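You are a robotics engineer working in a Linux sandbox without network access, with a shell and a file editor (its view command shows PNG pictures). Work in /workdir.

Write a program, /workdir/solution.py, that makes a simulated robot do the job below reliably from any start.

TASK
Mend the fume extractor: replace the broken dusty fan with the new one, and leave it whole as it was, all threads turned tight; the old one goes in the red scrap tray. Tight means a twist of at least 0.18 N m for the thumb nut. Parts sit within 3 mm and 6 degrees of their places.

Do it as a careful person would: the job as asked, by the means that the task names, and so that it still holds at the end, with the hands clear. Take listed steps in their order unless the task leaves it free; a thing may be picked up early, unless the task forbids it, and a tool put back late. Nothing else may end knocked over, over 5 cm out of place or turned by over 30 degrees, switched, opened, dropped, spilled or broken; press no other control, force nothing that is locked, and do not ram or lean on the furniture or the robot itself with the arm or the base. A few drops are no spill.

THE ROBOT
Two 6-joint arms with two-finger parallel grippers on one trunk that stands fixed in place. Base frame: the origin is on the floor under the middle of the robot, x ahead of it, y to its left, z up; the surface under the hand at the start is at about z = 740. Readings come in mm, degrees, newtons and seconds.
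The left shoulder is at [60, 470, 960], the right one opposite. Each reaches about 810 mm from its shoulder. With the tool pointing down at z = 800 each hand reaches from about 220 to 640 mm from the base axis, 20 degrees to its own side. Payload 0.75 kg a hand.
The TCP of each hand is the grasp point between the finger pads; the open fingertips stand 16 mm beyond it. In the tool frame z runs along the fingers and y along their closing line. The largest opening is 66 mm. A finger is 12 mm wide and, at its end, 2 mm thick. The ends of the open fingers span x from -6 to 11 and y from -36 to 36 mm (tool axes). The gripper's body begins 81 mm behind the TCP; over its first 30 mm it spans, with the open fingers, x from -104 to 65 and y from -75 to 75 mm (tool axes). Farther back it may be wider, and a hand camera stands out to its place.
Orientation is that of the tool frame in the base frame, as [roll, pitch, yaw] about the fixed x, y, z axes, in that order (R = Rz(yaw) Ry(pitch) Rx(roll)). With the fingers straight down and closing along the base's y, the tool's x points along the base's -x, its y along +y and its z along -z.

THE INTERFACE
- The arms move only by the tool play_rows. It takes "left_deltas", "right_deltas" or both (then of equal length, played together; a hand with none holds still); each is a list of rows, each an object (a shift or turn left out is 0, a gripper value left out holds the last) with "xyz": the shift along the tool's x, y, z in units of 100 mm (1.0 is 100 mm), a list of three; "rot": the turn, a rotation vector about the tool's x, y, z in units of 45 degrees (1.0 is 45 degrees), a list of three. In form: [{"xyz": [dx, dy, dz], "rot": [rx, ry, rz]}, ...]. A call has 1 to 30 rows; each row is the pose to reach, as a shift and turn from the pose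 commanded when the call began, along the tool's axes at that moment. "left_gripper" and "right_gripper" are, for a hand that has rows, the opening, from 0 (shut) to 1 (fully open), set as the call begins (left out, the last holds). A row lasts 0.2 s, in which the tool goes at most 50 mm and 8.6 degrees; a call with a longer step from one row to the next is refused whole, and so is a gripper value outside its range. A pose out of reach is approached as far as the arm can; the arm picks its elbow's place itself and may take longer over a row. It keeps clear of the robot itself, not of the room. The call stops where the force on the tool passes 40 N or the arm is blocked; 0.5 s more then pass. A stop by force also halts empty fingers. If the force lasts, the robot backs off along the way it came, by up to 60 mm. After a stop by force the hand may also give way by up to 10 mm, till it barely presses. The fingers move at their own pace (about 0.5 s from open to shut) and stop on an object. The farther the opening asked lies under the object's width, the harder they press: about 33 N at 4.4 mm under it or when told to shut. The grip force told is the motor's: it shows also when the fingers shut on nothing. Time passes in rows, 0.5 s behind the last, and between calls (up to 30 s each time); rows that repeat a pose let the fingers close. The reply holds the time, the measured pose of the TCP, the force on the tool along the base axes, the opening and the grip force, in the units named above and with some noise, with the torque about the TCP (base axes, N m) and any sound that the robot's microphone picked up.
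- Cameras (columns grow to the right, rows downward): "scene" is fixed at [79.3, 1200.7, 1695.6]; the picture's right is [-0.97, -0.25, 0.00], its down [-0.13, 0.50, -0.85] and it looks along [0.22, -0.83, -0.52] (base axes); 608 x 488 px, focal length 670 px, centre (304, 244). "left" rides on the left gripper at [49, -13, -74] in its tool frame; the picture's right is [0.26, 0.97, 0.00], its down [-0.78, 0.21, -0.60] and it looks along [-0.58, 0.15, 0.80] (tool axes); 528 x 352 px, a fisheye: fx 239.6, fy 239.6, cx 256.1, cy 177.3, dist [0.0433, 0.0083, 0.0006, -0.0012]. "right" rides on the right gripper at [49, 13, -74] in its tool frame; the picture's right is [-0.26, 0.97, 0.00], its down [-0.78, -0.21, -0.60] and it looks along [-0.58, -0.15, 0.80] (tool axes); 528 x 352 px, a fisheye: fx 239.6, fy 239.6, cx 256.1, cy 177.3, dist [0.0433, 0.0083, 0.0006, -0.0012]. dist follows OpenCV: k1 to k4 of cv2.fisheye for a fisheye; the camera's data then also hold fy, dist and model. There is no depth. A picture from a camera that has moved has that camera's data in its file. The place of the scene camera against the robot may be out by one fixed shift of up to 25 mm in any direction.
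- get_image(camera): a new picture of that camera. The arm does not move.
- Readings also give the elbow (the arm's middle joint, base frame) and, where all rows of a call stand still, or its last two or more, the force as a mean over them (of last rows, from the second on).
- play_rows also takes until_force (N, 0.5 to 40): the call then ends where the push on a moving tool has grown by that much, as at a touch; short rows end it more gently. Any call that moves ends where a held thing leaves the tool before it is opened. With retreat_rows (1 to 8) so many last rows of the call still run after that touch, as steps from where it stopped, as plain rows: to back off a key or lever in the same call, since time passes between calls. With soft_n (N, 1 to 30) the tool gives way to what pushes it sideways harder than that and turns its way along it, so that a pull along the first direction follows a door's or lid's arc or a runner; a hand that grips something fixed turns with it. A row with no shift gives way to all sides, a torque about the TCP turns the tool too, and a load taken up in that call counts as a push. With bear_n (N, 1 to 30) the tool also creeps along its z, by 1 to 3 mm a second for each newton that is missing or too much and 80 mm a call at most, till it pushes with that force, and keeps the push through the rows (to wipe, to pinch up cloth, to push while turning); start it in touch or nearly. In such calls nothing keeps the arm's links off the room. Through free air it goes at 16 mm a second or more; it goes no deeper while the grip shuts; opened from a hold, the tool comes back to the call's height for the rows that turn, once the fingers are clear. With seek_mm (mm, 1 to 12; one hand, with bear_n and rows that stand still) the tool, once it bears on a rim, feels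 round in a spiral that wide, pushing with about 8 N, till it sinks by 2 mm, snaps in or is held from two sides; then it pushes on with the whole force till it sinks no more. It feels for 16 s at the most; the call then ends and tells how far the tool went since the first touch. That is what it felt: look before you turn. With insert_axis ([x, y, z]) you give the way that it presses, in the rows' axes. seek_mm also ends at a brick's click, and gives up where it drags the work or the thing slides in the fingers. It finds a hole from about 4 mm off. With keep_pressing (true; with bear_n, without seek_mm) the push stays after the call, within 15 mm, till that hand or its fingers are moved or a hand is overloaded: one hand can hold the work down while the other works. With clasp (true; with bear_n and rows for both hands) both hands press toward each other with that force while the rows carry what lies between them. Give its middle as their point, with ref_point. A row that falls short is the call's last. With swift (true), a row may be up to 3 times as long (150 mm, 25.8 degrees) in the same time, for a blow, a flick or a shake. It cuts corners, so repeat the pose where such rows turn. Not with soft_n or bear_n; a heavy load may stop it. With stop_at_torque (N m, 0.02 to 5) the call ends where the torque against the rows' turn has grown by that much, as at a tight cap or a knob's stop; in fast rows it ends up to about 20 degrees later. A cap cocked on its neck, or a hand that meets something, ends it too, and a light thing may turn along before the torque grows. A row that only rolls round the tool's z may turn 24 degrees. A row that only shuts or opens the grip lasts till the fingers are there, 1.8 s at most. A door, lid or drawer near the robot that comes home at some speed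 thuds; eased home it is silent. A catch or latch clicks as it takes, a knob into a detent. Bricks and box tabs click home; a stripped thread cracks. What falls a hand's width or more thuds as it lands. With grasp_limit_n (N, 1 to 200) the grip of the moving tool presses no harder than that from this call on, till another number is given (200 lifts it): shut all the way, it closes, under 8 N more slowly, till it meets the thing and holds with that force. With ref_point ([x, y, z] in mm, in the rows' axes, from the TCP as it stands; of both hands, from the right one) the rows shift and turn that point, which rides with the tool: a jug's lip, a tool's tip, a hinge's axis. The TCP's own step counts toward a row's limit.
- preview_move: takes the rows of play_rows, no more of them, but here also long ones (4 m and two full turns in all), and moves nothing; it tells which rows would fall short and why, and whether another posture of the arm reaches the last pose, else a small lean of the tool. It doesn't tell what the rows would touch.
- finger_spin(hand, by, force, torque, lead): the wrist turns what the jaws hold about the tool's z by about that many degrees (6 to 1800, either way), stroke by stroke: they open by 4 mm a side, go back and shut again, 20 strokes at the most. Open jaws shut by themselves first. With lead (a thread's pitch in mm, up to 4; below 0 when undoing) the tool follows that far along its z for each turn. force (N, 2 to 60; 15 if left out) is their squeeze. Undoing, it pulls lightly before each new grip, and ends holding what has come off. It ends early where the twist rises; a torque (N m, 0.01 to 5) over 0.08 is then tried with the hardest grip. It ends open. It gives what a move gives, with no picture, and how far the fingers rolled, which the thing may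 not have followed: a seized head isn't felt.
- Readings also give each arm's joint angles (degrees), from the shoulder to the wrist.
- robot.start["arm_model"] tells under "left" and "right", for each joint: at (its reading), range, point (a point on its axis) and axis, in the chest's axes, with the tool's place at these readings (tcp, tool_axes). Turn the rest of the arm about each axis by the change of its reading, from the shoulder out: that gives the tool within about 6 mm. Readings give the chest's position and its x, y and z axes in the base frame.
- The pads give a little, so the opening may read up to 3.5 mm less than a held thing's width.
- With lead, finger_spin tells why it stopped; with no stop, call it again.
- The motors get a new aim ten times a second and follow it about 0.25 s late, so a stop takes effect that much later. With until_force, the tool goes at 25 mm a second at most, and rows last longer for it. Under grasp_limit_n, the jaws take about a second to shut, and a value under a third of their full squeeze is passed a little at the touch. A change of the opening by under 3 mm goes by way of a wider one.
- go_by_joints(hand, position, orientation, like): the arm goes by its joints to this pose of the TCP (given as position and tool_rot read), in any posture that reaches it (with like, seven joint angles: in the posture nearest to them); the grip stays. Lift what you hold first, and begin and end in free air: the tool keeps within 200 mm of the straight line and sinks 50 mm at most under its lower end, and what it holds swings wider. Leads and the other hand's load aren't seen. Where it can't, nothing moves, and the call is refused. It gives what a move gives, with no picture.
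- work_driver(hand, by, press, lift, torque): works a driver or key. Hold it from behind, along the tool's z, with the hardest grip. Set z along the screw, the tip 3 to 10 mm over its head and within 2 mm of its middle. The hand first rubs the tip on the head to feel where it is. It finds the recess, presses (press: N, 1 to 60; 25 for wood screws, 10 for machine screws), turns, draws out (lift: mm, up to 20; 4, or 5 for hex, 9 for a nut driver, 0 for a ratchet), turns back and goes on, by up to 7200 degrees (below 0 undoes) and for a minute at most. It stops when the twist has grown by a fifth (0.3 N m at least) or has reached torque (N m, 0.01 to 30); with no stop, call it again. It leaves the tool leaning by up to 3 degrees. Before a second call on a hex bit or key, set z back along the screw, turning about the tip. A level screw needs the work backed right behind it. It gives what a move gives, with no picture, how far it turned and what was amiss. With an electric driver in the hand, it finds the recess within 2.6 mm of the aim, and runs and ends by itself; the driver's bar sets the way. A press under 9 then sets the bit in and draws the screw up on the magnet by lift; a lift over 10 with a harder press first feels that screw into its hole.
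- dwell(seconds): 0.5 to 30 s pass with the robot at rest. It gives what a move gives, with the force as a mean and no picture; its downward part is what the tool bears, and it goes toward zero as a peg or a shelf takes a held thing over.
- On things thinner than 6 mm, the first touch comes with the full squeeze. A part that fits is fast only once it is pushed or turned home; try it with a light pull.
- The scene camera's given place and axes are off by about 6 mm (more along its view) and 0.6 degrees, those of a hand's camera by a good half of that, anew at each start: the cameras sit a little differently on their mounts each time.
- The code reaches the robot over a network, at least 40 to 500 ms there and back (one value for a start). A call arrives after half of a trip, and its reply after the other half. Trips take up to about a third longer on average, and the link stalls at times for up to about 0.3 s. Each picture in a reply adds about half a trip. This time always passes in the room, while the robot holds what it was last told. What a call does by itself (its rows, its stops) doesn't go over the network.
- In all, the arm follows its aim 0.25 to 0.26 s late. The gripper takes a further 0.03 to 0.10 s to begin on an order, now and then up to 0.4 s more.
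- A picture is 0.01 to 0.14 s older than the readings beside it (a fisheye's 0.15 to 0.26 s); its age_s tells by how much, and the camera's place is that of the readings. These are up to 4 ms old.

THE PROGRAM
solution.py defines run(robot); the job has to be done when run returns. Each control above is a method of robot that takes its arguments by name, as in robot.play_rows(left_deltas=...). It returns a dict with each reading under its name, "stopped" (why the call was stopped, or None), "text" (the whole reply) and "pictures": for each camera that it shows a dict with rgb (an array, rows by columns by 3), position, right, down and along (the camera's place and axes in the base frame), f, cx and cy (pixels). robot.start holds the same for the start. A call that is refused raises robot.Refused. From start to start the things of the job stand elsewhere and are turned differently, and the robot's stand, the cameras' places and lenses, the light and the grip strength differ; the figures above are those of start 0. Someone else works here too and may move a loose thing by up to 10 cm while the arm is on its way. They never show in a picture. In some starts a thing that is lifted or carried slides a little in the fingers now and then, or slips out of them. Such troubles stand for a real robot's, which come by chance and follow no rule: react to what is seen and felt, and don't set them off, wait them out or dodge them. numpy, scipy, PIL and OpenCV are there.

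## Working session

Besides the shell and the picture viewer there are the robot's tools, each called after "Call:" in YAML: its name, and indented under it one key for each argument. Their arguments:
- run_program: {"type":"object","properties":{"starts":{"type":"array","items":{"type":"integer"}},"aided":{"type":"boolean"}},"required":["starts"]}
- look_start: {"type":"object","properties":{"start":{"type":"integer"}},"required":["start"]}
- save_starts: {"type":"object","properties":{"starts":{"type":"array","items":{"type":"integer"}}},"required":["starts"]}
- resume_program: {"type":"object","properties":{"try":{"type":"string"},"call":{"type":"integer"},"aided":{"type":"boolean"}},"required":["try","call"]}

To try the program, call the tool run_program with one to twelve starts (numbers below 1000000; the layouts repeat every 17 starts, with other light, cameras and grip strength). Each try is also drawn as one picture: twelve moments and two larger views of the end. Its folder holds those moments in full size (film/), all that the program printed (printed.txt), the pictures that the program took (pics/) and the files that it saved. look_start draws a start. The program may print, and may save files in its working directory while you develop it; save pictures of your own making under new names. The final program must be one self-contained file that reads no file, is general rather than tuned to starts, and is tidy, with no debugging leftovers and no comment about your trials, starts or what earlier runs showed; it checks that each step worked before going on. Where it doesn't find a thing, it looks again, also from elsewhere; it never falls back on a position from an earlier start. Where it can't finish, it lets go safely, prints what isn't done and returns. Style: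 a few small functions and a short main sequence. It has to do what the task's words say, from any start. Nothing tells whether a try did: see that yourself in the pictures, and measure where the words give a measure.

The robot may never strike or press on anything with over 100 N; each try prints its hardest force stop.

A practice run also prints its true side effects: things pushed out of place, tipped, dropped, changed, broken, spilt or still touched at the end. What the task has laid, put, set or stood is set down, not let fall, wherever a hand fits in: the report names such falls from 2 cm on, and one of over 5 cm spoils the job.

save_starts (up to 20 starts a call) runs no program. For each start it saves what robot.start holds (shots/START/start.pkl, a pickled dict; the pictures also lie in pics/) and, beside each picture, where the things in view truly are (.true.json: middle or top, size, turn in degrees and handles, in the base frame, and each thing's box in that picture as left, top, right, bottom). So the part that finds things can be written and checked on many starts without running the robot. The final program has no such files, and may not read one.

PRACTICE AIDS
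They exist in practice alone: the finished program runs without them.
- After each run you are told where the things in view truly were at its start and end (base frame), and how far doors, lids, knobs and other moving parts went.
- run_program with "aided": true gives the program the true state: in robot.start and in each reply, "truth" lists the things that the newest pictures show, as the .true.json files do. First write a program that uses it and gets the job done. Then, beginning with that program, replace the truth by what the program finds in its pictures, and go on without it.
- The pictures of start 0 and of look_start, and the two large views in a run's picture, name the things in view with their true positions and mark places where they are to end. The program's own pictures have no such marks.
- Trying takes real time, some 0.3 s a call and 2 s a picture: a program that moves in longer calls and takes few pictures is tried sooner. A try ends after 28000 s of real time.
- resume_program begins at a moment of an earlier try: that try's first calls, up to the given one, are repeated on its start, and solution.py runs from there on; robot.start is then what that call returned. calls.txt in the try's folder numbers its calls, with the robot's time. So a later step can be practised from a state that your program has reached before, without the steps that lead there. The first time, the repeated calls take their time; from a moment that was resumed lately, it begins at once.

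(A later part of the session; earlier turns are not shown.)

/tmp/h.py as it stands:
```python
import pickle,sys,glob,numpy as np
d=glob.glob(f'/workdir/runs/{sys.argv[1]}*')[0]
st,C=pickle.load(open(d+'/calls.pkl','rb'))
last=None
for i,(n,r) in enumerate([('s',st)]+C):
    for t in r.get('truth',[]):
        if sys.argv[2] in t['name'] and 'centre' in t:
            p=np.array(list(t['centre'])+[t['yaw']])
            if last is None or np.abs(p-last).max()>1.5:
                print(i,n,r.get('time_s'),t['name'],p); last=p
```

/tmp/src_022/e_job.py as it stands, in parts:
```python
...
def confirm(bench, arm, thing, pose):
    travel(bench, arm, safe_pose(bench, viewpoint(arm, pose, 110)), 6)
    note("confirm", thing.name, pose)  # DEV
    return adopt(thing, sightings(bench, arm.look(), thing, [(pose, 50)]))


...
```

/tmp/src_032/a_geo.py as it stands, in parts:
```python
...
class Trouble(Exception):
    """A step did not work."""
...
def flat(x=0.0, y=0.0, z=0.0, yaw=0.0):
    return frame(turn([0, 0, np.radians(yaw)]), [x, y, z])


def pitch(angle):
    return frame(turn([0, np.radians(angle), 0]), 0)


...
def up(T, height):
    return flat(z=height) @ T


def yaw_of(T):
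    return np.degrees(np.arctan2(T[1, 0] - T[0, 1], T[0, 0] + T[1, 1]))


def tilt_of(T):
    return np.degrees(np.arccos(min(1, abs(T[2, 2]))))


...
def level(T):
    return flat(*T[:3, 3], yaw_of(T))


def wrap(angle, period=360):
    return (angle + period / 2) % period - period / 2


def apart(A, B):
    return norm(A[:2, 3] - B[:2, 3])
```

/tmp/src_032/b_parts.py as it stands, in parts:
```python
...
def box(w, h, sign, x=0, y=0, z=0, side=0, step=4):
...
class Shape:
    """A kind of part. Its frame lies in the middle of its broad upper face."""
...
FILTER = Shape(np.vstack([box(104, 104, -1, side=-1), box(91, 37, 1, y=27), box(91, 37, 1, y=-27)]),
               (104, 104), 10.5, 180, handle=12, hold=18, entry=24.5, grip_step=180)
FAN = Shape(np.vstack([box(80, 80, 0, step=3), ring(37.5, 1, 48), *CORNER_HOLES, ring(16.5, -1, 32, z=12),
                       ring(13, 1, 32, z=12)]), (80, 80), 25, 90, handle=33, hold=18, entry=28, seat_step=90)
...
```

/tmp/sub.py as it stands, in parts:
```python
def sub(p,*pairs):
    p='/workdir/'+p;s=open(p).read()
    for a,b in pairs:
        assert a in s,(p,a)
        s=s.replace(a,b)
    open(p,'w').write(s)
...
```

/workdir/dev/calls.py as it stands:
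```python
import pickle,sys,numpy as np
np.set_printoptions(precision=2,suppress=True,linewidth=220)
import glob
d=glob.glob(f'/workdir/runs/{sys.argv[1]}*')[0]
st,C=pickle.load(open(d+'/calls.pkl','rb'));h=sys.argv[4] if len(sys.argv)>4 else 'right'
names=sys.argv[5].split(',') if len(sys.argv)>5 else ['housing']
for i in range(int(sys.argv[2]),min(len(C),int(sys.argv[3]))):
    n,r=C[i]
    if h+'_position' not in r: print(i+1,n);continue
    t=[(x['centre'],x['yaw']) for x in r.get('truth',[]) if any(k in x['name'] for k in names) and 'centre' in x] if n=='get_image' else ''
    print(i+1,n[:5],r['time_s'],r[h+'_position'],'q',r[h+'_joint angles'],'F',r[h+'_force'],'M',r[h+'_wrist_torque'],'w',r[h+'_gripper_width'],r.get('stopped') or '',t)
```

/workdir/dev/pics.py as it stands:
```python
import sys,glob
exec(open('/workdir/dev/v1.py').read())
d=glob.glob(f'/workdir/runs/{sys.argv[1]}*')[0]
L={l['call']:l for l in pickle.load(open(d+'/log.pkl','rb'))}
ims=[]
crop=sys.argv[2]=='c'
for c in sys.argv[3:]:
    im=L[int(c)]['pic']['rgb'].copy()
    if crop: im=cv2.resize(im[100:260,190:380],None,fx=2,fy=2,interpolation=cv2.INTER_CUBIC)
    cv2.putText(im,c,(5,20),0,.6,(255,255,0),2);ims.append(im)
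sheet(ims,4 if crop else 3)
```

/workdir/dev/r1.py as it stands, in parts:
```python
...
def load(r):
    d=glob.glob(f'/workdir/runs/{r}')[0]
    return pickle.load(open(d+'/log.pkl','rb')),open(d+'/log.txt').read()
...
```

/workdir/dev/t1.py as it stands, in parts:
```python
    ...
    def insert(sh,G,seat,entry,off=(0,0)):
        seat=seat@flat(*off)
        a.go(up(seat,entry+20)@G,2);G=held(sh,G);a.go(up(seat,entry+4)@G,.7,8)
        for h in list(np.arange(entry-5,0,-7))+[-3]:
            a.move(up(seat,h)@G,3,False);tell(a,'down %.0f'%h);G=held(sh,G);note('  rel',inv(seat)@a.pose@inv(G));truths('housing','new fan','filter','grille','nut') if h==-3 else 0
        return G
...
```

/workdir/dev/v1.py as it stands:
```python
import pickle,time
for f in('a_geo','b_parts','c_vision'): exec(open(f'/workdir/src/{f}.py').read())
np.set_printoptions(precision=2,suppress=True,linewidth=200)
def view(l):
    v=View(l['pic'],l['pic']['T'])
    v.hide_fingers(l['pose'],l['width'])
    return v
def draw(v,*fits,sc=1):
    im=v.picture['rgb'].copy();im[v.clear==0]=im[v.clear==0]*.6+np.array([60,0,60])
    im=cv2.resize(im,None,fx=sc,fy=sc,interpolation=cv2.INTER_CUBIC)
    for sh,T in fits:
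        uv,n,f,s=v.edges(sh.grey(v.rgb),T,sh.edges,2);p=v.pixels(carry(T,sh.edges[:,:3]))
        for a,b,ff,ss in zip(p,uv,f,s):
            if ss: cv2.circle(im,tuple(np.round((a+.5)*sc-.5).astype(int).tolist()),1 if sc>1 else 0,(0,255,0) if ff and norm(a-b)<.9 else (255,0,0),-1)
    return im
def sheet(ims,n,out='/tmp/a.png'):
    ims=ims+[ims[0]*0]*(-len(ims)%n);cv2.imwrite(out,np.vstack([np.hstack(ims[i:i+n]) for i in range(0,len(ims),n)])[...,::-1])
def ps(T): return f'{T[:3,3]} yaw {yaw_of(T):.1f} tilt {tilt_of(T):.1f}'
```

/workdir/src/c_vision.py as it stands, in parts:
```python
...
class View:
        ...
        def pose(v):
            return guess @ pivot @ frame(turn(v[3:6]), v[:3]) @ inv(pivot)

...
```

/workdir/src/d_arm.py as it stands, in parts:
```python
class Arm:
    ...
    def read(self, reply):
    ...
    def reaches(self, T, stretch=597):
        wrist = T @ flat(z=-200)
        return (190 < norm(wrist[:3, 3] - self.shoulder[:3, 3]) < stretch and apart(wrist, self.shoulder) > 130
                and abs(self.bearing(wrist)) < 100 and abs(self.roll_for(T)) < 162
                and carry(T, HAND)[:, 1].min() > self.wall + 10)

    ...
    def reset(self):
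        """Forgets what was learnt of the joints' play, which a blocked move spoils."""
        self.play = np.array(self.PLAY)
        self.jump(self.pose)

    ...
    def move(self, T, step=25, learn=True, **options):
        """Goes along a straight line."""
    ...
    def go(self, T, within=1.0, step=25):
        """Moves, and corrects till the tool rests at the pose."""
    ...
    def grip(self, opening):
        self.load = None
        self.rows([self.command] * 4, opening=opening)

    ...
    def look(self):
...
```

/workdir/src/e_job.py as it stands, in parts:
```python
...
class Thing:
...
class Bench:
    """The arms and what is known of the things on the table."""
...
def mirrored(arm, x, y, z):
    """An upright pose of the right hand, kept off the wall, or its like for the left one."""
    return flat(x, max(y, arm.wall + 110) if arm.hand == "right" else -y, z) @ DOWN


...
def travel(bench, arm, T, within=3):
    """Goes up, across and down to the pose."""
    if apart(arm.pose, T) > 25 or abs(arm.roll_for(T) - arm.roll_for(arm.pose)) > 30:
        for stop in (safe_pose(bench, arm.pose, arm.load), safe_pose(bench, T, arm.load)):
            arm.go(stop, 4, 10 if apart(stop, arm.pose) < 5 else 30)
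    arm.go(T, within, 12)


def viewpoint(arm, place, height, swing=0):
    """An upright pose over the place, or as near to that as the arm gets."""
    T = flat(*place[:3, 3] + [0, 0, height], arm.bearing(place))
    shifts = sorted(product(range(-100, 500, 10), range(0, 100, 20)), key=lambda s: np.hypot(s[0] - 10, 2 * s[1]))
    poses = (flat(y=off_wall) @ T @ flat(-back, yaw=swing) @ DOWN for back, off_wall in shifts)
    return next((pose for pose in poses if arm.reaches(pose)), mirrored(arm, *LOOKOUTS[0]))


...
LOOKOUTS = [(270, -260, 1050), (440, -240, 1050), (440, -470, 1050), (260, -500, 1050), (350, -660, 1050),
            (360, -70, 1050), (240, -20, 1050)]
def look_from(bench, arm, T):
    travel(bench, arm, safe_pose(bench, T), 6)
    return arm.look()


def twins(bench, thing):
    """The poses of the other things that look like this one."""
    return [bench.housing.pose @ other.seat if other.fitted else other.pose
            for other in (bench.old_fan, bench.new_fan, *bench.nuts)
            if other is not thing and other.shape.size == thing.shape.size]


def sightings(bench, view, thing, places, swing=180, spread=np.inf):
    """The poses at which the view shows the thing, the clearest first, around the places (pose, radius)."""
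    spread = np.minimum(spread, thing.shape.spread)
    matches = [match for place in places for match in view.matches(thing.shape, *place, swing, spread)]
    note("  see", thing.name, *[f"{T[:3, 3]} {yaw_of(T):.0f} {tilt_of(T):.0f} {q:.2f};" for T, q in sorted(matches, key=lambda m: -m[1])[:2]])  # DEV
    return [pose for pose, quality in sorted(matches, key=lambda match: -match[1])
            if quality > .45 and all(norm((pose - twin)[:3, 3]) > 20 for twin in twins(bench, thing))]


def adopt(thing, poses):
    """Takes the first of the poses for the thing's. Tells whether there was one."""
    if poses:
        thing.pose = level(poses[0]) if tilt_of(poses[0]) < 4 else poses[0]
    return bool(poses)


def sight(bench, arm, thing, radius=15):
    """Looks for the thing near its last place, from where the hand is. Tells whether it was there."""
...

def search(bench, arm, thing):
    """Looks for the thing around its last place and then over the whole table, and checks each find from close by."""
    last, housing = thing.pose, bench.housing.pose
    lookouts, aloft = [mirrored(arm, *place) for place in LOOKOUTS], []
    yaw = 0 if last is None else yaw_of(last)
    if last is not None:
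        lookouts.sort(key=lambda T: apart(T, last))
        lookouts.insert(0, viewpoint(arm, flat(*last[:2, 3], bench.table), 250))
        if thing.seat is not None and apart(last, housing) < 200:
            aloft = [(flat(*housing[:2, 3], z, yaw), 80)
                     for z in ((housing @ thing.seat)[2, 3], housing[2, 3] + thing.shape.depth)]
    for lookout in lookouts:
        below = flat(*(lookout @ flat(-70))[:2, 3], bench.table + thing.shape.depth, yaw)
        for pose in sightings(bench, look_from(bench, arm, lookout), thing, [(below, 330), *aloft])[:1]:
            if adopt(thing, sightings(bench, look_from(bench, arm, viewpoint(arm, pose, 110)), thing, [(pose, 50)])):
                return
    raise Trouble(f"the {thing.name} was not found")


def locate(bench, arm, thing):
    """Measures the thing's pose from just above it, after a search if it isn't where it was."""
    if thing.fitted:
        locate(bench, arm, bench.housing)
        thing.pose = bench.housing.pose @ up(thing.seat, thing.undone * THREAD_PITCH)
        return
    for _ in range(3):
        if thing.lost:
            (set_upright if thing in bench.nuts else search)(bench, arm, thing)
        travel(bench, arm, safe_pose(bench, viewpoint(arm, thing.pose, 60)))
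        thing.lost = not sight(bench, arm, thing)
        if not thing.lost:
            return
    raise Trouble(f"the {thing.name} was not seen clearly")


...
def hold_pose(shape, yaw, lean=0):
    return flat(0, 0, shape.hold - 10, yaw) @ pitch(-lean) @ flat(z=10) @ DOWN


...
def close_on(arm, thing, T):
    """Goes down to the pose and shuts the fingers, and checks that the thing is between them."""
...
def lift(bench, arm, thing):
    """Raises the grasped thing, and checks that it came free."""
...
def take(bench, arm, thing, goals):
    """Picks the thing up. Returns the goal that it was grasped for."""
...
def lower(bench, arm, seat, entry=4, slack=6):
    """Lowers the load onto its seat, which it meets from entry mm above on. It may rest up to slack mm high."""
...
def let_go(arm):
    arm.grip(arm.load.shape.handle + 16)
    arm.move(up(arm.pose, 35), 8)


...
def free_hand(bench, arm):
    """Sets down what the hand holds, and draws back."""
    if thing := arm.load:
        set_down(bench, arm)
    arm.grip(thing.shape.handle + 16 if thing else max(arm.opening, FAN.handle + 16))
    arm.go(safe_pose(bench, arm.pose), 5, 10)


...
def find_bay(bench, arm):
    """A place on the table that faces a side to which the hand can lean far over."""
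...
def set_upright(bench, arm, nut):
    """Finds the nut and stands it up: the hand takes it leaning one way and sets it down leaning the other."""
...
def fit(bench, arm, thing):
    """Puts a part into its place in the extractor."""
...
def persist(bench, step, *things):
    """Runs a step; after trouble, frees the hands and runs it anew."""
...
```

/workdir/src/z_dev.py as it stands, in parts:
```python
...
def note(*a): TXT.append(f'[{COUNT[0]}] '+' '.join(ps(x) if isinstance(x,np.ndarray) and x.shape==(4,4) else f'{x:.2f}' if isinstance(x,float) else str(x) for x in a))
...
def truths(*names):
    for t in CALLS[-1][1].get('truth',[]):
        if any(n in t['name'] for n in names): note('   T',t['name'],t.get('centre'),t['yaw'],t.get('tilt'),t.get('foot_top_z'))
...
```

View /workdir/runs/038_start76/film.png

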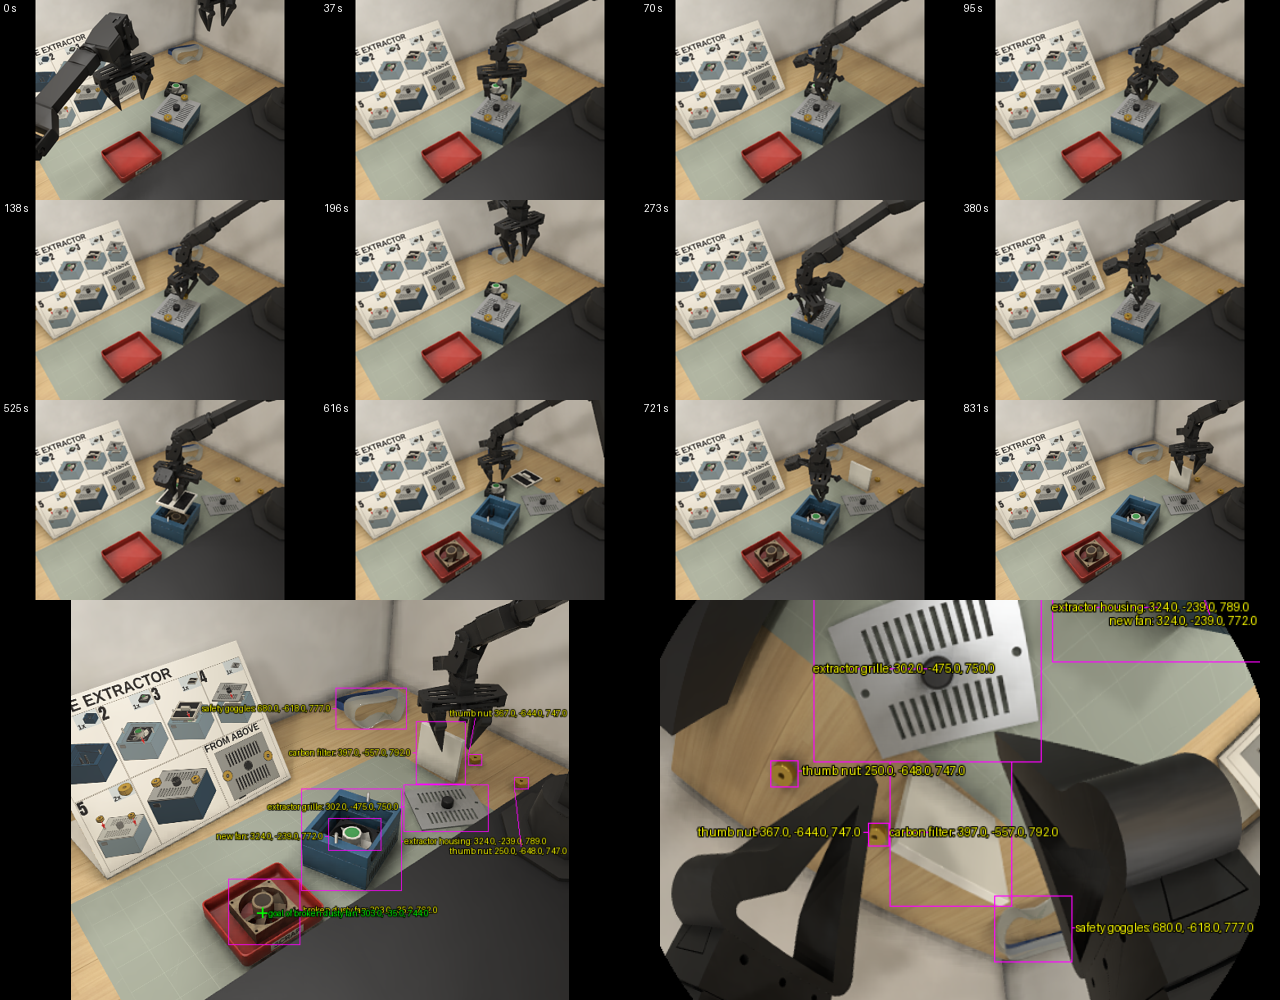

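```bash
cd /workdir; cat > dev/slips2.py <<'E'
import pickle,glob,sys,re,numpy as np
np.set_printoptions(precision=0,suppress=True,linewidth=200)
N=set();seen=set()
for d in sorted(glob.glob('/workdir/runs/0*')):
    try: txt=open(d+'/log.txt').read()
    except: continue
    if 'STEP put the old' not in txt and 'STEP scrap' not in txt: continue
    s=d.split('start')[1];N.add(s)
    ev=re.findall(r'\[(\d+)\] TROUBLE the (.*) slipped out',txt)
    if not ev: continue
    st,C=pickle.load(open(d+'/calls.pkl','rb'))
    for c,name in ev:
        c=int(c);key={'old fan':'dusty'}.get(name,name)
        def find(rng,near):
            for i in rng:
                if not 0<=i<len(C): continue
                ts=[t for t in C[i][1].get('truth',[]) if key in t['name']]
                if ts: return i+1,min(ts,key=lambda t:np.linalg.norm(np.array(t['centre'][:2])-near))
        h='left' if 'left hand' in C[c-2][1]['text'] else 'right'
        p=np.array(C[c-1][1][h+'_position']);a=find(range(c,c+60),p[:2])
        print(d[-11:],c,name,'hand',p,'->',a and (a[0],a[1]['centre'],a[1]['tilt'],a[1]['foot_top_z']), 'mended' in open(d+'/printed.txt').read())
print(len(N))
E
python3 dev/slips2.py
```

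```text
/016_start0 299 thumb nut hand [ 481. -357.  775.] -> (300, [482.0, -359.0, 747.0], 0, [740.0, 755.0]) False
020_start14 277 thumb nut hand [ 487. -464.  787.] -> (278, [490.0, -463.0, 747.0], 0, [740.0, 755.0]) True
021_start10 658 thumb nut hand [ 454. -574.  818.] -> (659, [456.0, -568.0, 747.0], 0, [740.0, 755.0]) True
/021_start4 420 new fan hand [ 433. -340.  881.] -> (421, [423.0, -345.0, 758.0], 0, [740.0, 777.0]) True
/021_start7 164 thumb nut hand [ 454. -217.  869.] -> (165, [451.0, -215.0, 835.0], 0, [828.0, 843.0]) True
/021_start9 153 thumb nut hand [ 430. -354.  778.] -> (154, [431.0, -353.0, 747.0], 0, [740.0, 755.0]) False
022_start16 137 thumb nut hand [ 476. -389.  869.] -> (138, [437.0, -402.0, 747.0], 180, [740.0, 755.0]) False
022_start16 601 thumb nut hand [ 363. -314.  870.] -> (602, [361.0, -313.0, 829.0], 180, [822.0, 837.0]) False
025_start16 250 thumb nut hand [ 540. -496.  778.] -> (251, [545.0, -496.0, 747.0], 0, [740.0, 755.0]) True
/025_start3 295 thumb nut hand [ 393. -458.  778.] -> (296, [395.0, -460.0, 747.0], 0, [740.0, 755.0]) False
/025_start3 472 thumb nut hand [ 459. -255.  804.] -> (473, [453.0, -253.0, 747.0], 0, [740.0, 755.0]) False
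/025_start6 255 thumb nut hand [ 579. -578.  772.] -> (256, [578.0, -577.0, 747.0], 0, [740.0, 755.0]) True
/025_start6 603 thumb nut hand [ 476. -581.  816.] -> (604, [487.0, -561.0, 752.0], 90, [736.0, 769.0]) True
027_start43 271 thumb nut hand [ 455. -563.  775.] -> (272, [459.0, -563.0, 747.0], 0, [740.0, 755.0]) True
027_start44 310 grille hand [ 318. -344.  781.] -> (311, [320.0, -344.0, 750.0], 0, [740.0, 761.0]) True
027_start47 148 thumb nut hand [ 357. -382.  870.] -> (149, [339.0, -243.0, 747.0], 180, [740.0, 755.0]) True
027_start49 346 filter hand [ 457. -222.  863.] -> (347, [456.0, -225.0, 805.0], 0, [793.0, 816.0]) True
027_start52 475 new fan hand [ 471. -380.  831.] -> (476, [469.0, -382.0, 758.0], 0, [740.0, 777.0]) False
027_start53 473 filter hand [ 528. -255.  832.] -> (474, [527.0, -256.0, 805.0], 0, [793.0, 816.0]) True
027_start54 535 grille hand [ 324. -290.  806.] -> (536, [321.0, -302.0, 750.0], 0, [740.0, 761.0]) True
028_start52 358 filter hand [ 321. -178.  857.] -> (359, [321.0, -177.0, 805.0], 0, [793.0, 816.0]) True
028_start56 162 thumb nut hand [ 499. -381.  868.] -> (163, [484.0, -298.0, 747.0], 0, [740.0, 755.0]) True
031_start57 398 grille hand [ 165. -387.  866.] -> (399, [327.0, -393.0, 775.0], 16, [740.0, 810.0]) True
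031_start61 359 thumb nut hand [ 435. -396.  867.] -> (360, [374.0, -320.0, 747.0], 180, [740.0, 755.0]) True
031_start61 791 old fan hand [297. -13. 823.] -> (792, [296.0, -17.0, 758.0], 0, [740.0, 777.0]) True
032_start64 301 grille hand [ 365. -140.  865.] -> (302, [365.0, -137.0, 828.0], 0, [818.0, 839.0]) True
032_start68 427 new fan hand [ 279. -229.  835.] -> (428, [275.0, -234.0, 758.0], 0, [740.0, 777.0]) True
032_start69 277 thumb nut hand [ 293. -119.  866.] -> (278, [294.0, -121.0, 835.0], 0, [828.0, 843.0]) True
032_start72 444 new fan hand [ 431. -342.  874.] -> (445, [429.0, -341.0, 758.0], 0, [740.0, 777.0]) True
034_start76 778 thumb nut hand [ 436. -681.  829.] -> (779, [432.0, -685.0, 747.0], 0, [740.0, 755.0]) True
034_start78 598 grille hand [ 320. -347.  876.] -> (599, [318.0, -347.0, 750.0], 0, [740.0, 761.0]) True
034_start82 459 old fan hand [269. -34. 874.] -> (460, [273.0, -38.0, 758.0], 0, [740.0, 777.0]) True
038_start76 427 filter hand [ 452. -520.  891.] -> (428, [397.0, -557.0, 792.0], 90, [740.0, 844.0]) False
038_start85 384 old fan hand [ 444. -169.  861.] -> (385, [446.0, -169.0, 772.0], 0, [754.0, 791.0]) True
76
```

```bash
cd /workdir; python3 dev/calls.py 038_start76 421 430 right filter; python3 dev/pics.py 038_start76 f 422 434 443 446 449 464; python3 - <<'E'
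import pickle
st,C=pickle.load(open('/workdir/runs/038_start76/calls.pkl','rb'))
for i in (424,425,426,445): print([t for t in C[i][1]['truth'] if 'filter' in t['name']], [l for l in C[i][1]['text'].split('\n') if 'sound' in l or 'thud' in l])
E
```

```text
422 get_image
423 play_ 672.5 [466.9, -548.4, 767.2] q [-10.7, 32.1, 0.0, 103.9, -0.5, 45.3, -11.6] F [1.2, -0.6, 1.6] M [0.01, 0.08, 0.0] w 27.7  
424 play_ 674.0 [466.7, -548.2, 766.8] q [-10.8, 32.1, 0.0, 103.9, -0.1, 45.2, -12.1] F [1.3, 0.2, 6.8] M [-0.12, 0.11, 0.0] w 12.1  
425 play_ 679.1 [465.8, -549.3, 884.8] q [-10.9, 18.9, 0.0, 98.9, -0.5, 63.7, -12.0] F [-0.7, -0.2, -3.1] M [-0.03, -0.13, -0.01] w 12.1  
426 play_ 680.2 [451.4, -519.0, 891.4] q [-7.0, 15.0, 0.0, 103.6, -0.4, 62.7, -13.0] F [-5.4, 0.1, -0.6] M [0.06, -0.09, -0.02] w 0.0 stopped in row 3 (right hand): the held thing left the tool; the commanded pose is now the measured one 
427 go_by 681.1 [451.5, -519.9, 890.9] q [-7.1, 15.3, 0.0, 103.2, -0.5, 63.1, -12.9] F [-0.8, -0.3, -1.2] M [0.01, -0.11, -0.01] w 0.0  
428 go_by 681.9 [451.9, -520.0, 890.8] q [-7.1, 15.2, 0.0, 103.3, -0.5, 63.0, -13.3] F [1.9, -0.3, -0.6] M [-0.04, 0.12, -0.02] w 0.0  
429 play_ 683.6 [451.7, -519.2, 891.3] q [-7.1, 15.2, 0.0, 103.2, -0.2, 63.1, -13.0] F [-0.3, 1.2, -0.8] M [-0.02, -0.1, -0.03] w 49.3  
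430 go_by 684.5 [451.8, -519.3, 891.4] q [-7.1, 15.2, 0.0, 103.2, -0.2, 63.1, -13.0] F [-0.3, 0.7, -1.0] M [-0.06, -0.1, 0.02] w 49.3  
[{'name': 'carbon filter', 'centre': [465.0, -550.0, 858.0], 'size': [104.0, 104.0, 24.0], 'yaw': -180.0, 'tilt': 1, 'foot_top_z': [845.0, 871.0]}] []
[{'name': 'carbon filter', 'centre': [395.0, -557.0, 792.0], 'size': [104.0, 104.0, 24.0], 'yaw': -176.0, 'tilt': 90, 'foot_top_z': [740.0, 844.0]}] []
[{'name': 'carbon filter', 'centre': [397.0, -557.0, 792.0], 'size': [104.0, 104.0, 24.0], 'yaw': -176.0, 'tilt': 90, 'foot_top_z': [740.0, 844.0]}] []
[{'name': 'carbon filter', 'centre': [397.0, -557.0, 792.0], 'size': [104.0, 104.0, 24.0], 'yaw': -176.0, 'tilt': 90, 'foot_top_z': [740.0, 844.0]}] []
```

View /tmp/a.png

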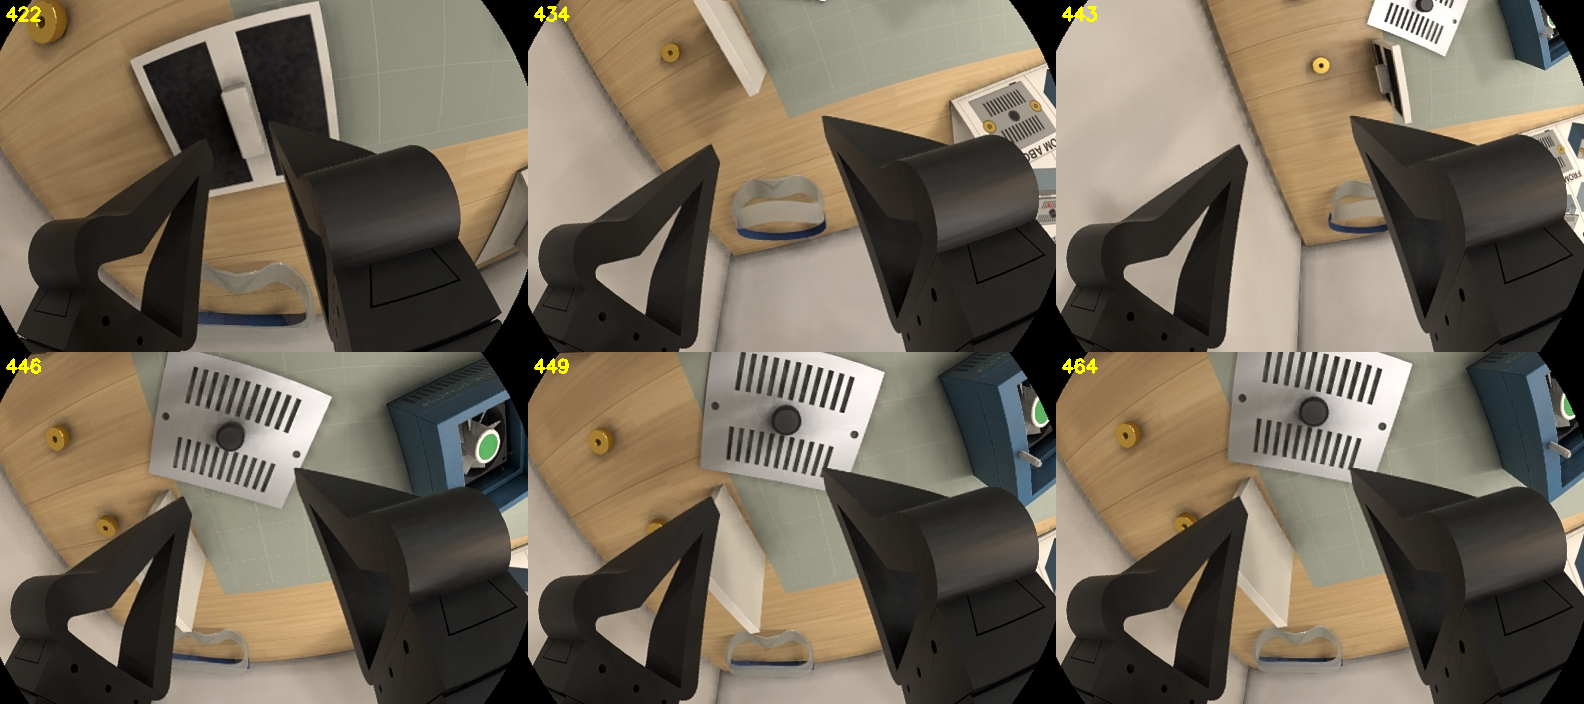

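```bash
cd /workdir; python3 - <<'E'
exec(open('/tmp/sub.py').read())
sub('src/e_job.py',
('''    return [pose for pose, quality in sorted(matches, key=lambda match: -match[1])
            if quality > .45 and all(norm((pose - twin)[:3, 3]) > 20 for twin in twins(bench, thing))]
''','''    return [pose for pose, quality in sorted(matches, key=lambda match: -match[1])
            if quality > .45 and pose[2, 3] > bench.table + thing.shape.depth - 25
            and all(norm((pose - twin)[:3, 3]) > 20 for twin in twins(bench, thing))]
'''),
('''def locate(bench, arm, thing):''','''def tip_over(bench, arm, thing):
    """Finds a square part that has come to stand on its edge, and pushes it over onto its back."""
    width, depth = thing.shape.size[0], thing.shape.depth
    rim = Thing(thing.name, Shape(box(width, int(depth), 0), (width, depth), width, 180), pose=thing.pose)
    search(bench, arm, rim)
    for side in (90, -90):
        front = level(rim.pose) @ flat(yaw=side) @ flat(depth / 2)
        view = look_from(bench, arm, viewpoint(arm, front @ flat(100), 60))
        faces = [front @ flat(z=-width / 2) @ pitch(90) @ flat(yaw=yaw) for yaw in (0, 90)]
        note("  face", side, *[view.fit(thing.shape, face, (4, 4, 4, 2, 2, 2))[1] for face in faces])  # DEV
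        if max(view.fit(thing.shape, face, (4, 4, 4, 2, 2, 2))[1] for face in faces) > .4:
            arm.grip(0)
            travel(bench, arm, viewpoint(arm, front @ flat(35), 0))
            arm.move(viewpoint(arm, front @ flat(-depth - 25), 0), 5, False)
            thing.pose = front @ flat(-depth - width / 2)
            return free_hand(bench, arm)
    raise Trouble(f"the {thing.name} was not found")


def recover(bench, arm, thing):
    """Finds a thing that has fallen or been moved, and makes it lie so that it can be taken."""
    if thing in bench.nuts:
        return set_upright(bench, arm, thing)
    try:
        search(bench, arm, thing)
    except Trouble:
        if thing.shape.size[0] != thing.shape.size[1]:
            raise
        tip_over(bench, arm, thing)
        search(bench, arm, thing)


def locate(bench, arm, thing):'''),
('''            (set_upright if thing in bench.nuts else search)(bench, arm, thing)
''','''            recover(bench, arm, thing)
'''))
E
cat > dev/t22.py <<'E'
def stand(bench,arm,thing,flip):
    bay=find_bay(bench,arm)@flat(25);w=thing.shape.size[0]
    flatgoal=up(bay,thing.shape.depth)
    locate(bench,arm,thing)
    lower(bench,arm,take(bench,arm,thing,[flatgoal@flat(yaw=y) for y in range(0,360,thing.shape.period)]));let_go(arm);sight(bench,arm,thing)
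    thing.pose=flat(*thing.pose[:3,3],yaw_of(bay)+wrap(yaw_of(thing.pose)-yaw_of(bay),thing.shape.period))
    G=hold_pose(thing.shape,180,40)
    goal=up(bay,w/2+4)@flat(yaw=180)@pitch(-84)
    note('hand',thing.pose@G,goal@G)
    if tilt_of(goal@G)>60: G=hold_pose(thing.shape,0,-40)
    for yaw,lean,p in product((0,180),(40,-40),(86,-86)):
        G=hold_pose(thing.shape,yaw,lean);goal=up(bay,w/2+3)@pitch(p)
        if tilt_of(goal@G)<50 and (goal@G)[2,2]<0 and arm.reaches(thing.pose@G,610) and arm.reaches(goal@G,610) and arm.reaches(up(goal,60)@G,610): break
    else: raise Trouble('no way')
    arm.grip(thing.shape.handle+16);travel(bench,arm,up(thing.pose@G,35));close_on(arm,thing,thing.pose@G);lift(bench,arm,thing)
    arm.go(up(goal,60)@thing.grasp,4);arm.go(up(goal,10)@thing.grasp,3);arm.move(goal@thing.grasp,3,False)
    arm.grip(thing.shape.handle+16);arm.move(arm.pose@flat(z=-40),8);free_hand(bench,arm)
    thing.pose,thing.lost=goal,True
    arm.look();truths('fan','filter');note('STOOD')
def trial(robot):
    bench=Bench(robot);arm=bench.right
    persist(bench,survey)
    def test(thing):
        try:
            stand(bench,arm,thing,0)
            persist(bench,locate,thing);truths('fan','filter');note('RECOVERED',thing.pose)
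        except Trouble as t:
            note('TROUBLE trial',t);arm.reset();free_hand(bench,arm)
    test(bench.new_fan)
    if FULL:
        for s in [(take_off,bench.nuts[0]),(take_off,bench.nuts[1]),(set_aside,bench.grille),(set_aside,bench.filter)]: persist(bench,*s)
        test(bench.filter)
FULL=True
E
dev/mk.sh t22.py
```

```text
(no output)
```

Call:
run_program:
  starts: [74,88,94]
  aided: true

```text
start 74: the program ran to its end; ended at 1202 s after 727 calls; force stops 0; side effects: none; picture: runs/039_start74/film.png
truly, at the start (base frame, mm): extractor housing middle [297.0, -221.0, 789.0], turned -96.0 degrees; new fan middle [259.0, -406.0, 758.0], turned -165.0 degrees; carbon filter middle [297.0, -221.0, 805.0], turned -96.0 degrees; extractor grille middle [297.0, -221.0, 828.0], turned -96.0 degrees; thumb nut middle [303.0, -159.0, 829.0], turned -96.0 degrees; thumb nut middle [290.0, -283.0, 829.0], turned -96.0 degrees; scrap top [326.0, 75.0, 744.0], turned -71.0 degrees; red scrap tray middle [326.0, 75.0, 755.0], turned -71.0 degrees; leaflet middle [600.0, -263.0, 873.0], turned -85.0 degrees
truly, at the end (base frame, mm): extractor housing middle [298.0, -220.0, 789.0], turned -96.0 degrees; new fan middle [359.0, -575.0, 758.0], turned 11.0 degrees; carbon filter middle [469.0, -155.0, 752.0], turned -103.0 degrees; extractor grille middle [297.0, -427.0, 750.0], turned -121.0 degrees; thumb nut middle [475.0, -481.0, 747.0], turned -151.0 degrees; thumb nut middle [535.0, -576.0, 747.0], turned -146.0 degrees; broken dusty fan middle [298.0, -220.0, 772.0], turned -96.0 degrees; scrap top [326.0, 75.0, 744.0], turned -71.0 degrees; leaflet middle [695.0, -277.0, 873.0], turned -81.0 degrees; red scrap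 tray middle [326.0, 75.0, 755.0], turned -71.0 degrees; yellow plug middle [384.0, 460.0, 746.0], turned -90.0 degrees; green plug middle [384.0, 346.0, 746.0], turned -90.0 degrees

start 88: the program ran to its end; ended at 848 s after 469 calls; force stops 0; side effects: none; picture: runs/039_start88/film.png
truly, at the start (base frame, mm): extractor housing middle [294.0, -76.0, 789.0], turned -36.0 degrees; new fan middle [495.0, -62.0, 758.0], turned 90.0 degrees; carbon filter middle [294.0, -76.0, 805.0], turned -36.0 degrees; extractor grille middle [294.0, -76.0, 828.0], turned -36.0 degrees; thumb nut middle [244.0, -39.0, 829.0], turned -36.0 degrees; thumb nut middle [344.0, -113.0, 829.0], turned -36.0 degrees; scrap top [489.0, 250.0, 744.0], turned -70.0 degrees; red scrap tray middle [489.0, 250.0, 755.0], turned -70.0 degrees; leaflet middle [713.0, 46.0, 873.0], turned -88.0 degrees
truly, at the end (base frame, mm): extractor housing middle [294.0, -77.0, 789.0], turned -35.0 degrees; new fan middle [405.0, -411.0, 758.0], turned 48.0 degrees; carbon filter middle [539.0, -356.0, 752.0], turned -129.0 degrees; extractor grille middle [304.0, -284.0, 750.0], turned -60.0 degrees; thumb nut middle [537.0, -490.0, 747.0], turned -124.0 degrees; thumb nut middle [288.0, -491.0, 747.0], turned -86.0 degrees; broken dusty fan middle [294.0, -77.0, 772.0], turned -35.0 degrees; scrap top [489.0, 250.0, 744.0], turned -70.0 degrees; safety goggles middle [730.0, -468.0, 777.0], turned -105.0 degrees; green plug middle [384.0, 496.0, 746.0], turned -90.0 degrees; yellow plug middle [384.0, 610.0, 746.0], turned -90.0 degrees; red scrap tray middle [489.0, 250.0, 755.0], turned -70.0 degrees; leaflet middle [713.0, 46.0, 873.0], turned -88.0 degrees

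start 94: the program ran to its end; ended at 850 s after 461 calls; force stops 0; side effects: none; picture: runs/039_start94/film.png
truly, at the start (base frame, mm): extractor housing middle [391.0, -60.0, 789.0], turned -75.0 degrees; new fan middle [522.0, -307.0, 758.0], turned -161.0 degrees; carbon filter middle [391.0, -60.0, 805.0], turned -75.0 degrees; extractor grille middle [391.0, -60.0, 828.0], turned -75.0 degrees; thumb nut middle [375.0, 0.0, 829.0], turned -75.0 degrees; thumb nut middle [407.0, -120.0, 829.0], turned -75.0 degrees; scrap top [395.0, 143.0, 744.0], turned -66.0 degrees; red scrap tray middle [395.0, 143.0, 755.0], turned -66.0 degrees; leaflet middle [716.0, -21.0, 873.0], turned -94.0 degrees
truly, at the end (base frame, mm): extractor housing middle [386.0, -59.0, 789.0], turned -75.0 degrees; new fan middle [359.0, -440.0, 758.0], turned -169.0 degrees; carbon filter middle [520.0, -557.0, 752.0], turned -153.0 degrees; extractor grille middle [329.0, -268.0, 750.0], turned -90.0 degrees; thumb nut middle [286.0, -564.0, 747.0], turned -143.0 degrees; thumb nut middle [501.0, -483.0, 747.0], turned -117.0 degrees; broken dusty fan middle [386.0, -59.0, 772.0], turned -75.0 degrees; scrap top [395.0, 143.0, 744.0], turned -66.0 degrees; safety goggles middle [780.0, -518.0, 777.0], turned -105.0 degrees; green plug middle [434.0, 446.0, 746.0], turned -90.0 degrees; yellow plug middle [434.0, 560.0, 746.0], turned -90.0 degrees; red scrap tray middle [395.0, 143.0, 755.0], turned -66.0 degrees
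```

```bash
cd /workdir; for d in runs/039*; do echo == $d; awk '/STOOD/{p=1} p||/TROUBLE/||/ T (new|carb)/{print} /RECOVERED|TROUBLE trial/{p=0}' $d/log.txt | cut -c1-150 | head -70; done; python3 /tmp/h.py 039_start74 leaflet
```

```text
== runs/039_start74
[112]    T new fan [309.0, -584.0, 780.0] 11.00 90 [740.0, 820.0]
[112]    T carbon filter [297.0, -221.0, 805.0] -96.00 0 [793.0, 816.0]
[112] STOOD
[115]   see new fan [ 372.95 -603.01  775.52] 13 9 0.08;
[118]   see new fan [ 423.43 -579.32  766.38] 1 3 0.17;
[121]   see new fan [ 325.64 -501.33  757.01] 13 1 0.05;
[124]   see new fan [ 509.81 -466.59  761.17] 12 4 0.15;
[127]   see new fan [ 337.25 -259.1   771.82] 8 10 0.21;
[130]   see new fan [ 740.03 -197.84  756.58] -27 6 0.44; [ 753.4  -187.68  745.82] -21 2 0.43;
[133]   see new fan [431.83 -71.98 763.29] 6 9 0.10;
[137]   see new fan [329.15 303.24 766.43] -1 10 0.35; [328.85 302.35 767.24] -1 10 0.33;
[140]   see new fan [ 291.62 -583.64  827.66] 102 10 0.94; [ 290.82 -580.85  830.13] 101 3 0.83;
[143]   see new fan [ 289.48 -581.49  829.05] 103 6 0.83; [ 289.51 -581.5   828.95] 103 6 0.81;
[146]   face 90 0.48 0.49
[155]   see new fan [ 394.59 -589.84  772.8 ] -170 1 0.19;
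[158]   see new fan [ 419.59 -579.37  775.76] -177 6 0.12;
[161]   see new fan [ 326.54 -498.14  763.67] -163 4 0.07;
[164]   see new fan [ 510.93 -466.62  758.34] -167 6 0.15;
[167]   see new fan [ 336.61 -258.97  771.57] -171 14 0.24;
[170]   see new fan [ 738.22 -196.99  756.48] 153 7 0.46; [ 739.12 -186.55  761.11] -117 6 0.43;
[173] TROUBLE the right hand was stopped: something is under it
[180]   see new fan [ 394.92 -590.22  771.57] -169 1 0.16;
[183]   see new fan [ 422.23 -577.87  764.15] -174 3 0.07;
[186]   see new fan [ 329.72 -500.29  766.  ] -169 3 0.07;
[189]   see new fan [ 513.83 -467.72  760.61] -169 8 0.12;
[192]   see new fan [ 338.61 -258.72  767.45] -172 8 0.21;
[195]   see new fan [ 794.46 -179.27  765.54] 153 8 0.45; [ 786.62 -203.92  764.82] 150 9 0.41;
[198]   see new fan [434.72 -66.37 766.36] -169 0 0.06;
[202]   see new fan [330.17 311.31 762.36] 178 16 0.34; [339.48 291.53 783.2 ] -175 14 0.24;
[205]   see new fan [ 360.71 -568.96  819.36] -79 6 0.60; [ 473.1  -305.14  816.9 ] -103 6 0.56;
[208]   see new fan [ 362.18 -568.94  815.77] -77 13 0.58; [ 357.08 -553.76  824.14] -78 2 0.54;
[211]   face 90 0.15 0.13
[214]   face -90 0.00 0.00
[214] TROUBLE the new fan was not found
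[221]   see new fan [ 396.81 -592.3   765.9 ] -168 4 0.16;
[224]   see new fan [ 421.8  -578.55  766.42] -176 5 0.11;
[227]   see new fan [ 332.68 -495.96  755.53] -168 7 0.13;
[230]   see new fan [ 511.48 -465.43  762.41] -169 5 0.11;
[233]   see new fan [ 337.75 -259.2   770.52] -171 8 0.21;
[236]   see new fan [ 783.23 -203.55  767.38] 151 9 0.52; [ 789.14 -202.32  762.16] 151 9 0.48;
[245]   see new fan [ 551.98 -270.01  816.27] -103 6 0.87; [ 479.18 -291.09  815.41] -100 4 0.67;
[250]   see new fan [ 530.21 -245.53  834.1 ] -91 11 0.70; [ 530.24 -255.73  830.96] -92 9 0.69;
[254]   face 90 0.36 0.36
[257]   face -90 0.26 0.26
[257] TROUBLE the new fan was not found
[264]   see new fan [ 397.38 -593.47  764.59] -168 1 0.17;
[267]   see new fan [ 417.93 -580.37  779.66] -179 0 0.18;
[270]   see new fan [ 328.67 -498.55  755.03] -163 4 0.07;
[273]   see new fan [ 510.   -470.    765.05] -167 0 0.00;
[276]   see new fan [ 338.85 -258.81  770.97] -173 8 0.21;
[279]   see new fan [ 513.17 -239.74  766.54] -165 2 0.05;
[282]   see new fan [430.   -70.   765.05] -167 0 0.00;
[286]   see new fan [329.09 305.29 765.35] 179 11 0.34; [365.03 303.95 768.44] -177 10 0.28;
[289]   see new fan [ 518.48 -275.81  822.31] -105 3 0.73; [ 519.15 -284.32  818.6 ] -103 2 0.67;
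[292]   see new fan [ 554.66 -293.21  819.68] -81 2 0.50; [ 551.79 -278.98  820.79] -82 2 0.47;
[295]   face 90 0.29 0.28
[298]   face -90 0.10 0.09
[298] TROUBLE the new fan was not found
[305]   see new fan [ 396.12 -591.58  768.56] -169 2 0.17;
[308]   see new fan [ 418.28 -578.67  770.86] -168 3 0.11;
[311]   see new fan [ 331.62 -496.42  756.66] -168 8 0.15;
[314]   see new fan [ 510.   -470.    765.05] -167 0 0.00;
[317]   see new fan [ 339.26 -259.1   766.57] -173 10 0.24;
[320]   see new fan [ 517.   -247.25  762.79] -170 5 0.11;
[323]   see new fan [430.   -70.   765.05] -167 0 0.00;
[327]   see new fan [374.35 318.08 753.81] 179 12 0.35; [331.72 315.09 756.43] 178 14 0.33;
[330]   see new fan [ 521.67 -276.29  821.94] -105 4 0.72; [ 521.9  -277.12  821.68] -105 2 0.68;
[333]   see new fan [ 545.07 -254.62  816.07] -100 2 0.50; [ 558.12 -281.58  818.48] -81 1 0.47;
[336]   face 90 0.15 0.15
[339]   face -90 0.08 0.08
== runs/039_start88
[106] TROUBLE trial the right hand was stopped: something is under it
[466] TROUBLE trial the right hand was stopped: the pose is out of reach
== runs/039_start94
[99] TROUBLE trial the right hand was stopped: something is under it
[458] TROUBLE trial no way
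0 s 0.0 leaflet [ 600. -263.  873.  -85.]
171 play_rows 297.8 leaflet [ 634. -263.  873.  -81.]
172 play_rows 298.9 leaflet [ 636. -263.  873.  -80.]
178 play_rows 308.5 leaflet [ 634. -266.  873.  -80.]
237 play_rows 411.1 leaflet [ 638. -267.  873.  -79.]
239 play_rows 413.3 leaflet [ 640. -267.  873.  -79.]
241 play_rows 418.2 leaflet [ 632. -288.  873.  -80.]
251 play_rows 434.4 leaflet [ 683. -277.  873.  -82.]
293 play_rows 507.1 leaflet [ 686. -277.  873.  -82.]
296 play_rows 510.6 leaflet [ 688. -277.  873.  -82.]
337 play_rows 583.8 leaflet [ 690. -277.  873.  -82.]
375 play_rows 653.1 leaflet [ 692. -277.  874.  -82.]
376 dwell 654.3 leaflet [ 694. -277.  873.  -81.]
```

```bash
cd /workdir; python3 - <<'E'
exec(open('/tmp/sub.py').read())
s=open('src/e_job.py').read()
a=s.index('def tip_over');b=s.index('def locate')
s=s[:a]+'''def tip_over(bench, arm, thing):
    """Finds the filter where it has come to stand on its edge, and pushes it over onto its back."""
    rim = Thing(thing.name, FILTER_ON_EDGE, pose=thing.pose)
    search(bench, arm, rim)
    for side in (90, -90):
        front = level(rim.pose) @ flat(yaw=side) @ flat(FILTER.depth / 2)
        view = look_from(bench, arm, viewpoint(arm, front @ flat(80), 60))
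        faces = [front @ flat(z=-rim.shape.depth / 2) @ pitch(90) @ flat(yaw=yaw) for yaw in (0, 90)]
        note("  face", side, *[view.fit(FILTER, face, (4, 4, 4, 2, 2, 2))[1] for face in faces])  # DEV
        if max(view.fit(FILTER, face, (4, 4, 4, 2, 2, 2))[1] for face in faces) > .45:
            arm.grip(0)
            travel(bench, arm, viewpoint(arm, front @ flat(45), 0))
            arm.move(viewpoint(arm, front @ flat(-45), 0), 5, False)
            return free_hand(bench, arm)
    raise Trouble(f"the {thing.name} was not found")


def recover(bench, arm, thing):
    """Finds a thing that has fallen or been moved, and makes it lie so that it can be taken."""
    if thing in bench.nuts:
        return set_upright(bench, arm, thing)
    try:
        search(bench, arm, thing)
    except Trouble:
        if thing is not bench.filter:
            raise
        tip_over(bench, arm, thing)
        search(bench, arm, thing)


'''+s[b:]
open('src/e_job.py','w').write(s)
sub('src/e_job.py',
('''def search(bench, arm, thing):
    """Looks for the thing around its last place and then over the whole table, and checks each find from close by."""
''','''def confirm(bench, arm, thing, pose):
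    """Checks a find from close by, once a second high view has shown that it is no picture on the leaflet."""
    height = LOOKOUTS[0][2] - pose[2, 3]
    aside = max((viewpoint(arm, flat(y=y) @ pose, height) for y in (-70, 70)), key=lambda T: apart(T, arm.pose))
    if not any(apart(T, pose) < 25 for T in sightings(bench, look_from(bench, arm, aside), thing, [(pose, 25)])):
        return False
    return adopt(thing, sightings(bench, look_from(bench, arm, viewpoint(arm, pose, 110)), thing, [(pose, 50)]))


def search(bench, arm, thing):
    """Looks for the thing around its last place and then over the whole table."""
'''),
('''        for pose in sightings(bench, look_from(bench, arm, lookout), thing, [(below, 330), *aloft])[:1]:
            if adopt(thing, sightings(bench, look_from(bench, arm, viewpoint(arm, pose, 110)), thing, [(pose, 50)])):
                return
''','''        poses = sightings(bench, look_from(bench, arm, lookout), thing, [(below, 330), *aloft])
        if poses and confirm(bench, arm, thing, poses[0]):
            return
'''))
sub('src/b_parts.py',
('''FAN = Shape(''','''FILTER_ON_EDGE = Shape(box(104, 10, -1, step=3), (104, 10), 104, 180)
FAN = Shape('''))
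E
cat > dev/t23.py <<'E'
_search=search
def old_search(bench, arm, thing):
    last, housing = thing.pose, bench.housing.pose
    lookouts, aloft = [mirrored(arm, *place) for place in LOOKOUTS], []
    yaw = 0 if last is None else yaw_of(last)
    if last is not None:
        lookouts.sort(key=lambda T: apart(T, last))
        lookouts.insert(0, viewpoint(arm, flat(*last[:2, 3], bench.table), 250))
        if thing.seat is not None and apart(last, housing) < 200:
            aloft = [(flat(*housing[:2, 3], z, yaw), 80)
                     for z in ((housing @ thing.seat)[2, 3], housing[2, 3] + thing.shape.depth)]
    for lookout in lookouts:
        below = flat(*(lookout @ flat(-70))[:2, 3], bench.table + thing.shape.depth, yaw)
        for pose in sightings(bench, look_from(bench, arm, lookout), thing, [(below, 330), *aloft])[:1]:
            if adopt(thing, sightings(bench, look_from(bench, arm, viewpoint(arm, pose, 110)), thing, [(pose, 50)])):
                return
    raise Trouble(f"the {thing.name} was not found")
def search(bench,arm,thing): return (old_search if arm.robot.replay else _search)(bench,arm,thing)
E
dev/mk.sh t23.py 038_start76 427
```

```text
(no output)
```

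Call:
resume_program:
  try: "038_start76"
  call: 427
  aided: true

```text
start 76: the program ran to its end; ended at 876 s after 117 calls; force stops 4, the hardest at 73 N; side effects: none; picture: runs/040_start76/film.png
truly, at the start (base frame, mm): extractor housing middle [324.0, -239.0, 789.0], turned -69.0 degrees; new fan middle [477.0, -376.0, 758.0], turned -55.0 degrees; carbon filter middle [324.0, -239.0, 805.0], turned -69.0 degrees; extractor grille middle [324.0, -239.0, 828.0], turned -69.0 degrees; thumb nut middle [302.0, -182.0, 829.0], turned -69.0 degrees; thumb nut middle [347.0, -297.0, 829.0], turned -69.0 degrees; scrap top [303.0, -35.0, 744.0], turned -91.0 degrees; red scrap tray middle [303.0, -35.0, 755.0], turned -91.0 degrees; leaflet middle [651.0, -72.0, 873.0], turned -85.0 degrees; safety goggles middle [680.0, -618.0, 777.0], turned -105.0 degrees
truly, at the end (base frame, mm): extractor housing middle [324.0, -239.0, 789.0], turned -68.0 degrees; new fan middle [324.0, -239.0, 772.0], turned 22.0 degrees; carbon filter middle [397.0, -557.0, 792.0], turned -176.0 degrees; extractor grille middle [318.0, -453.0, 750.0], turned -120.0 degrees; thumb nut middle [367.0, -644.0, 747.0], turned -146.0 degrees; thumb nut middle [250.0, -648.0, 747.0], turned -151.0 degrees; broken dusty fan middle [303.0, -35.0, 762.0], turned -90.0 degrees; scrap top [303.0, -35.0, 744.0], turned -91.0 degrees; yellow plug middle [334.0, 460.0, 746.0], turned -90.0 degrees; green plug middle [334.0, 346.0, 746.0], turned -90.0 degrees; safety goggles middle [680.0, -618.0, 777.0], turned -105.0 degrees
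Could not fit the filter: the right hand was stopped: stopped in row 7 (right hand): the force on the tool passed its limit at 43 N (the readings are from after the stop); the commanded pose is now the measured one. Not done: fit the filter; fit the grille; fit a thumb nut; tighten a thumb nut; fit a thumb nut; tighten a thumb nut; leave the extractor in its place; draw the hand back.
```

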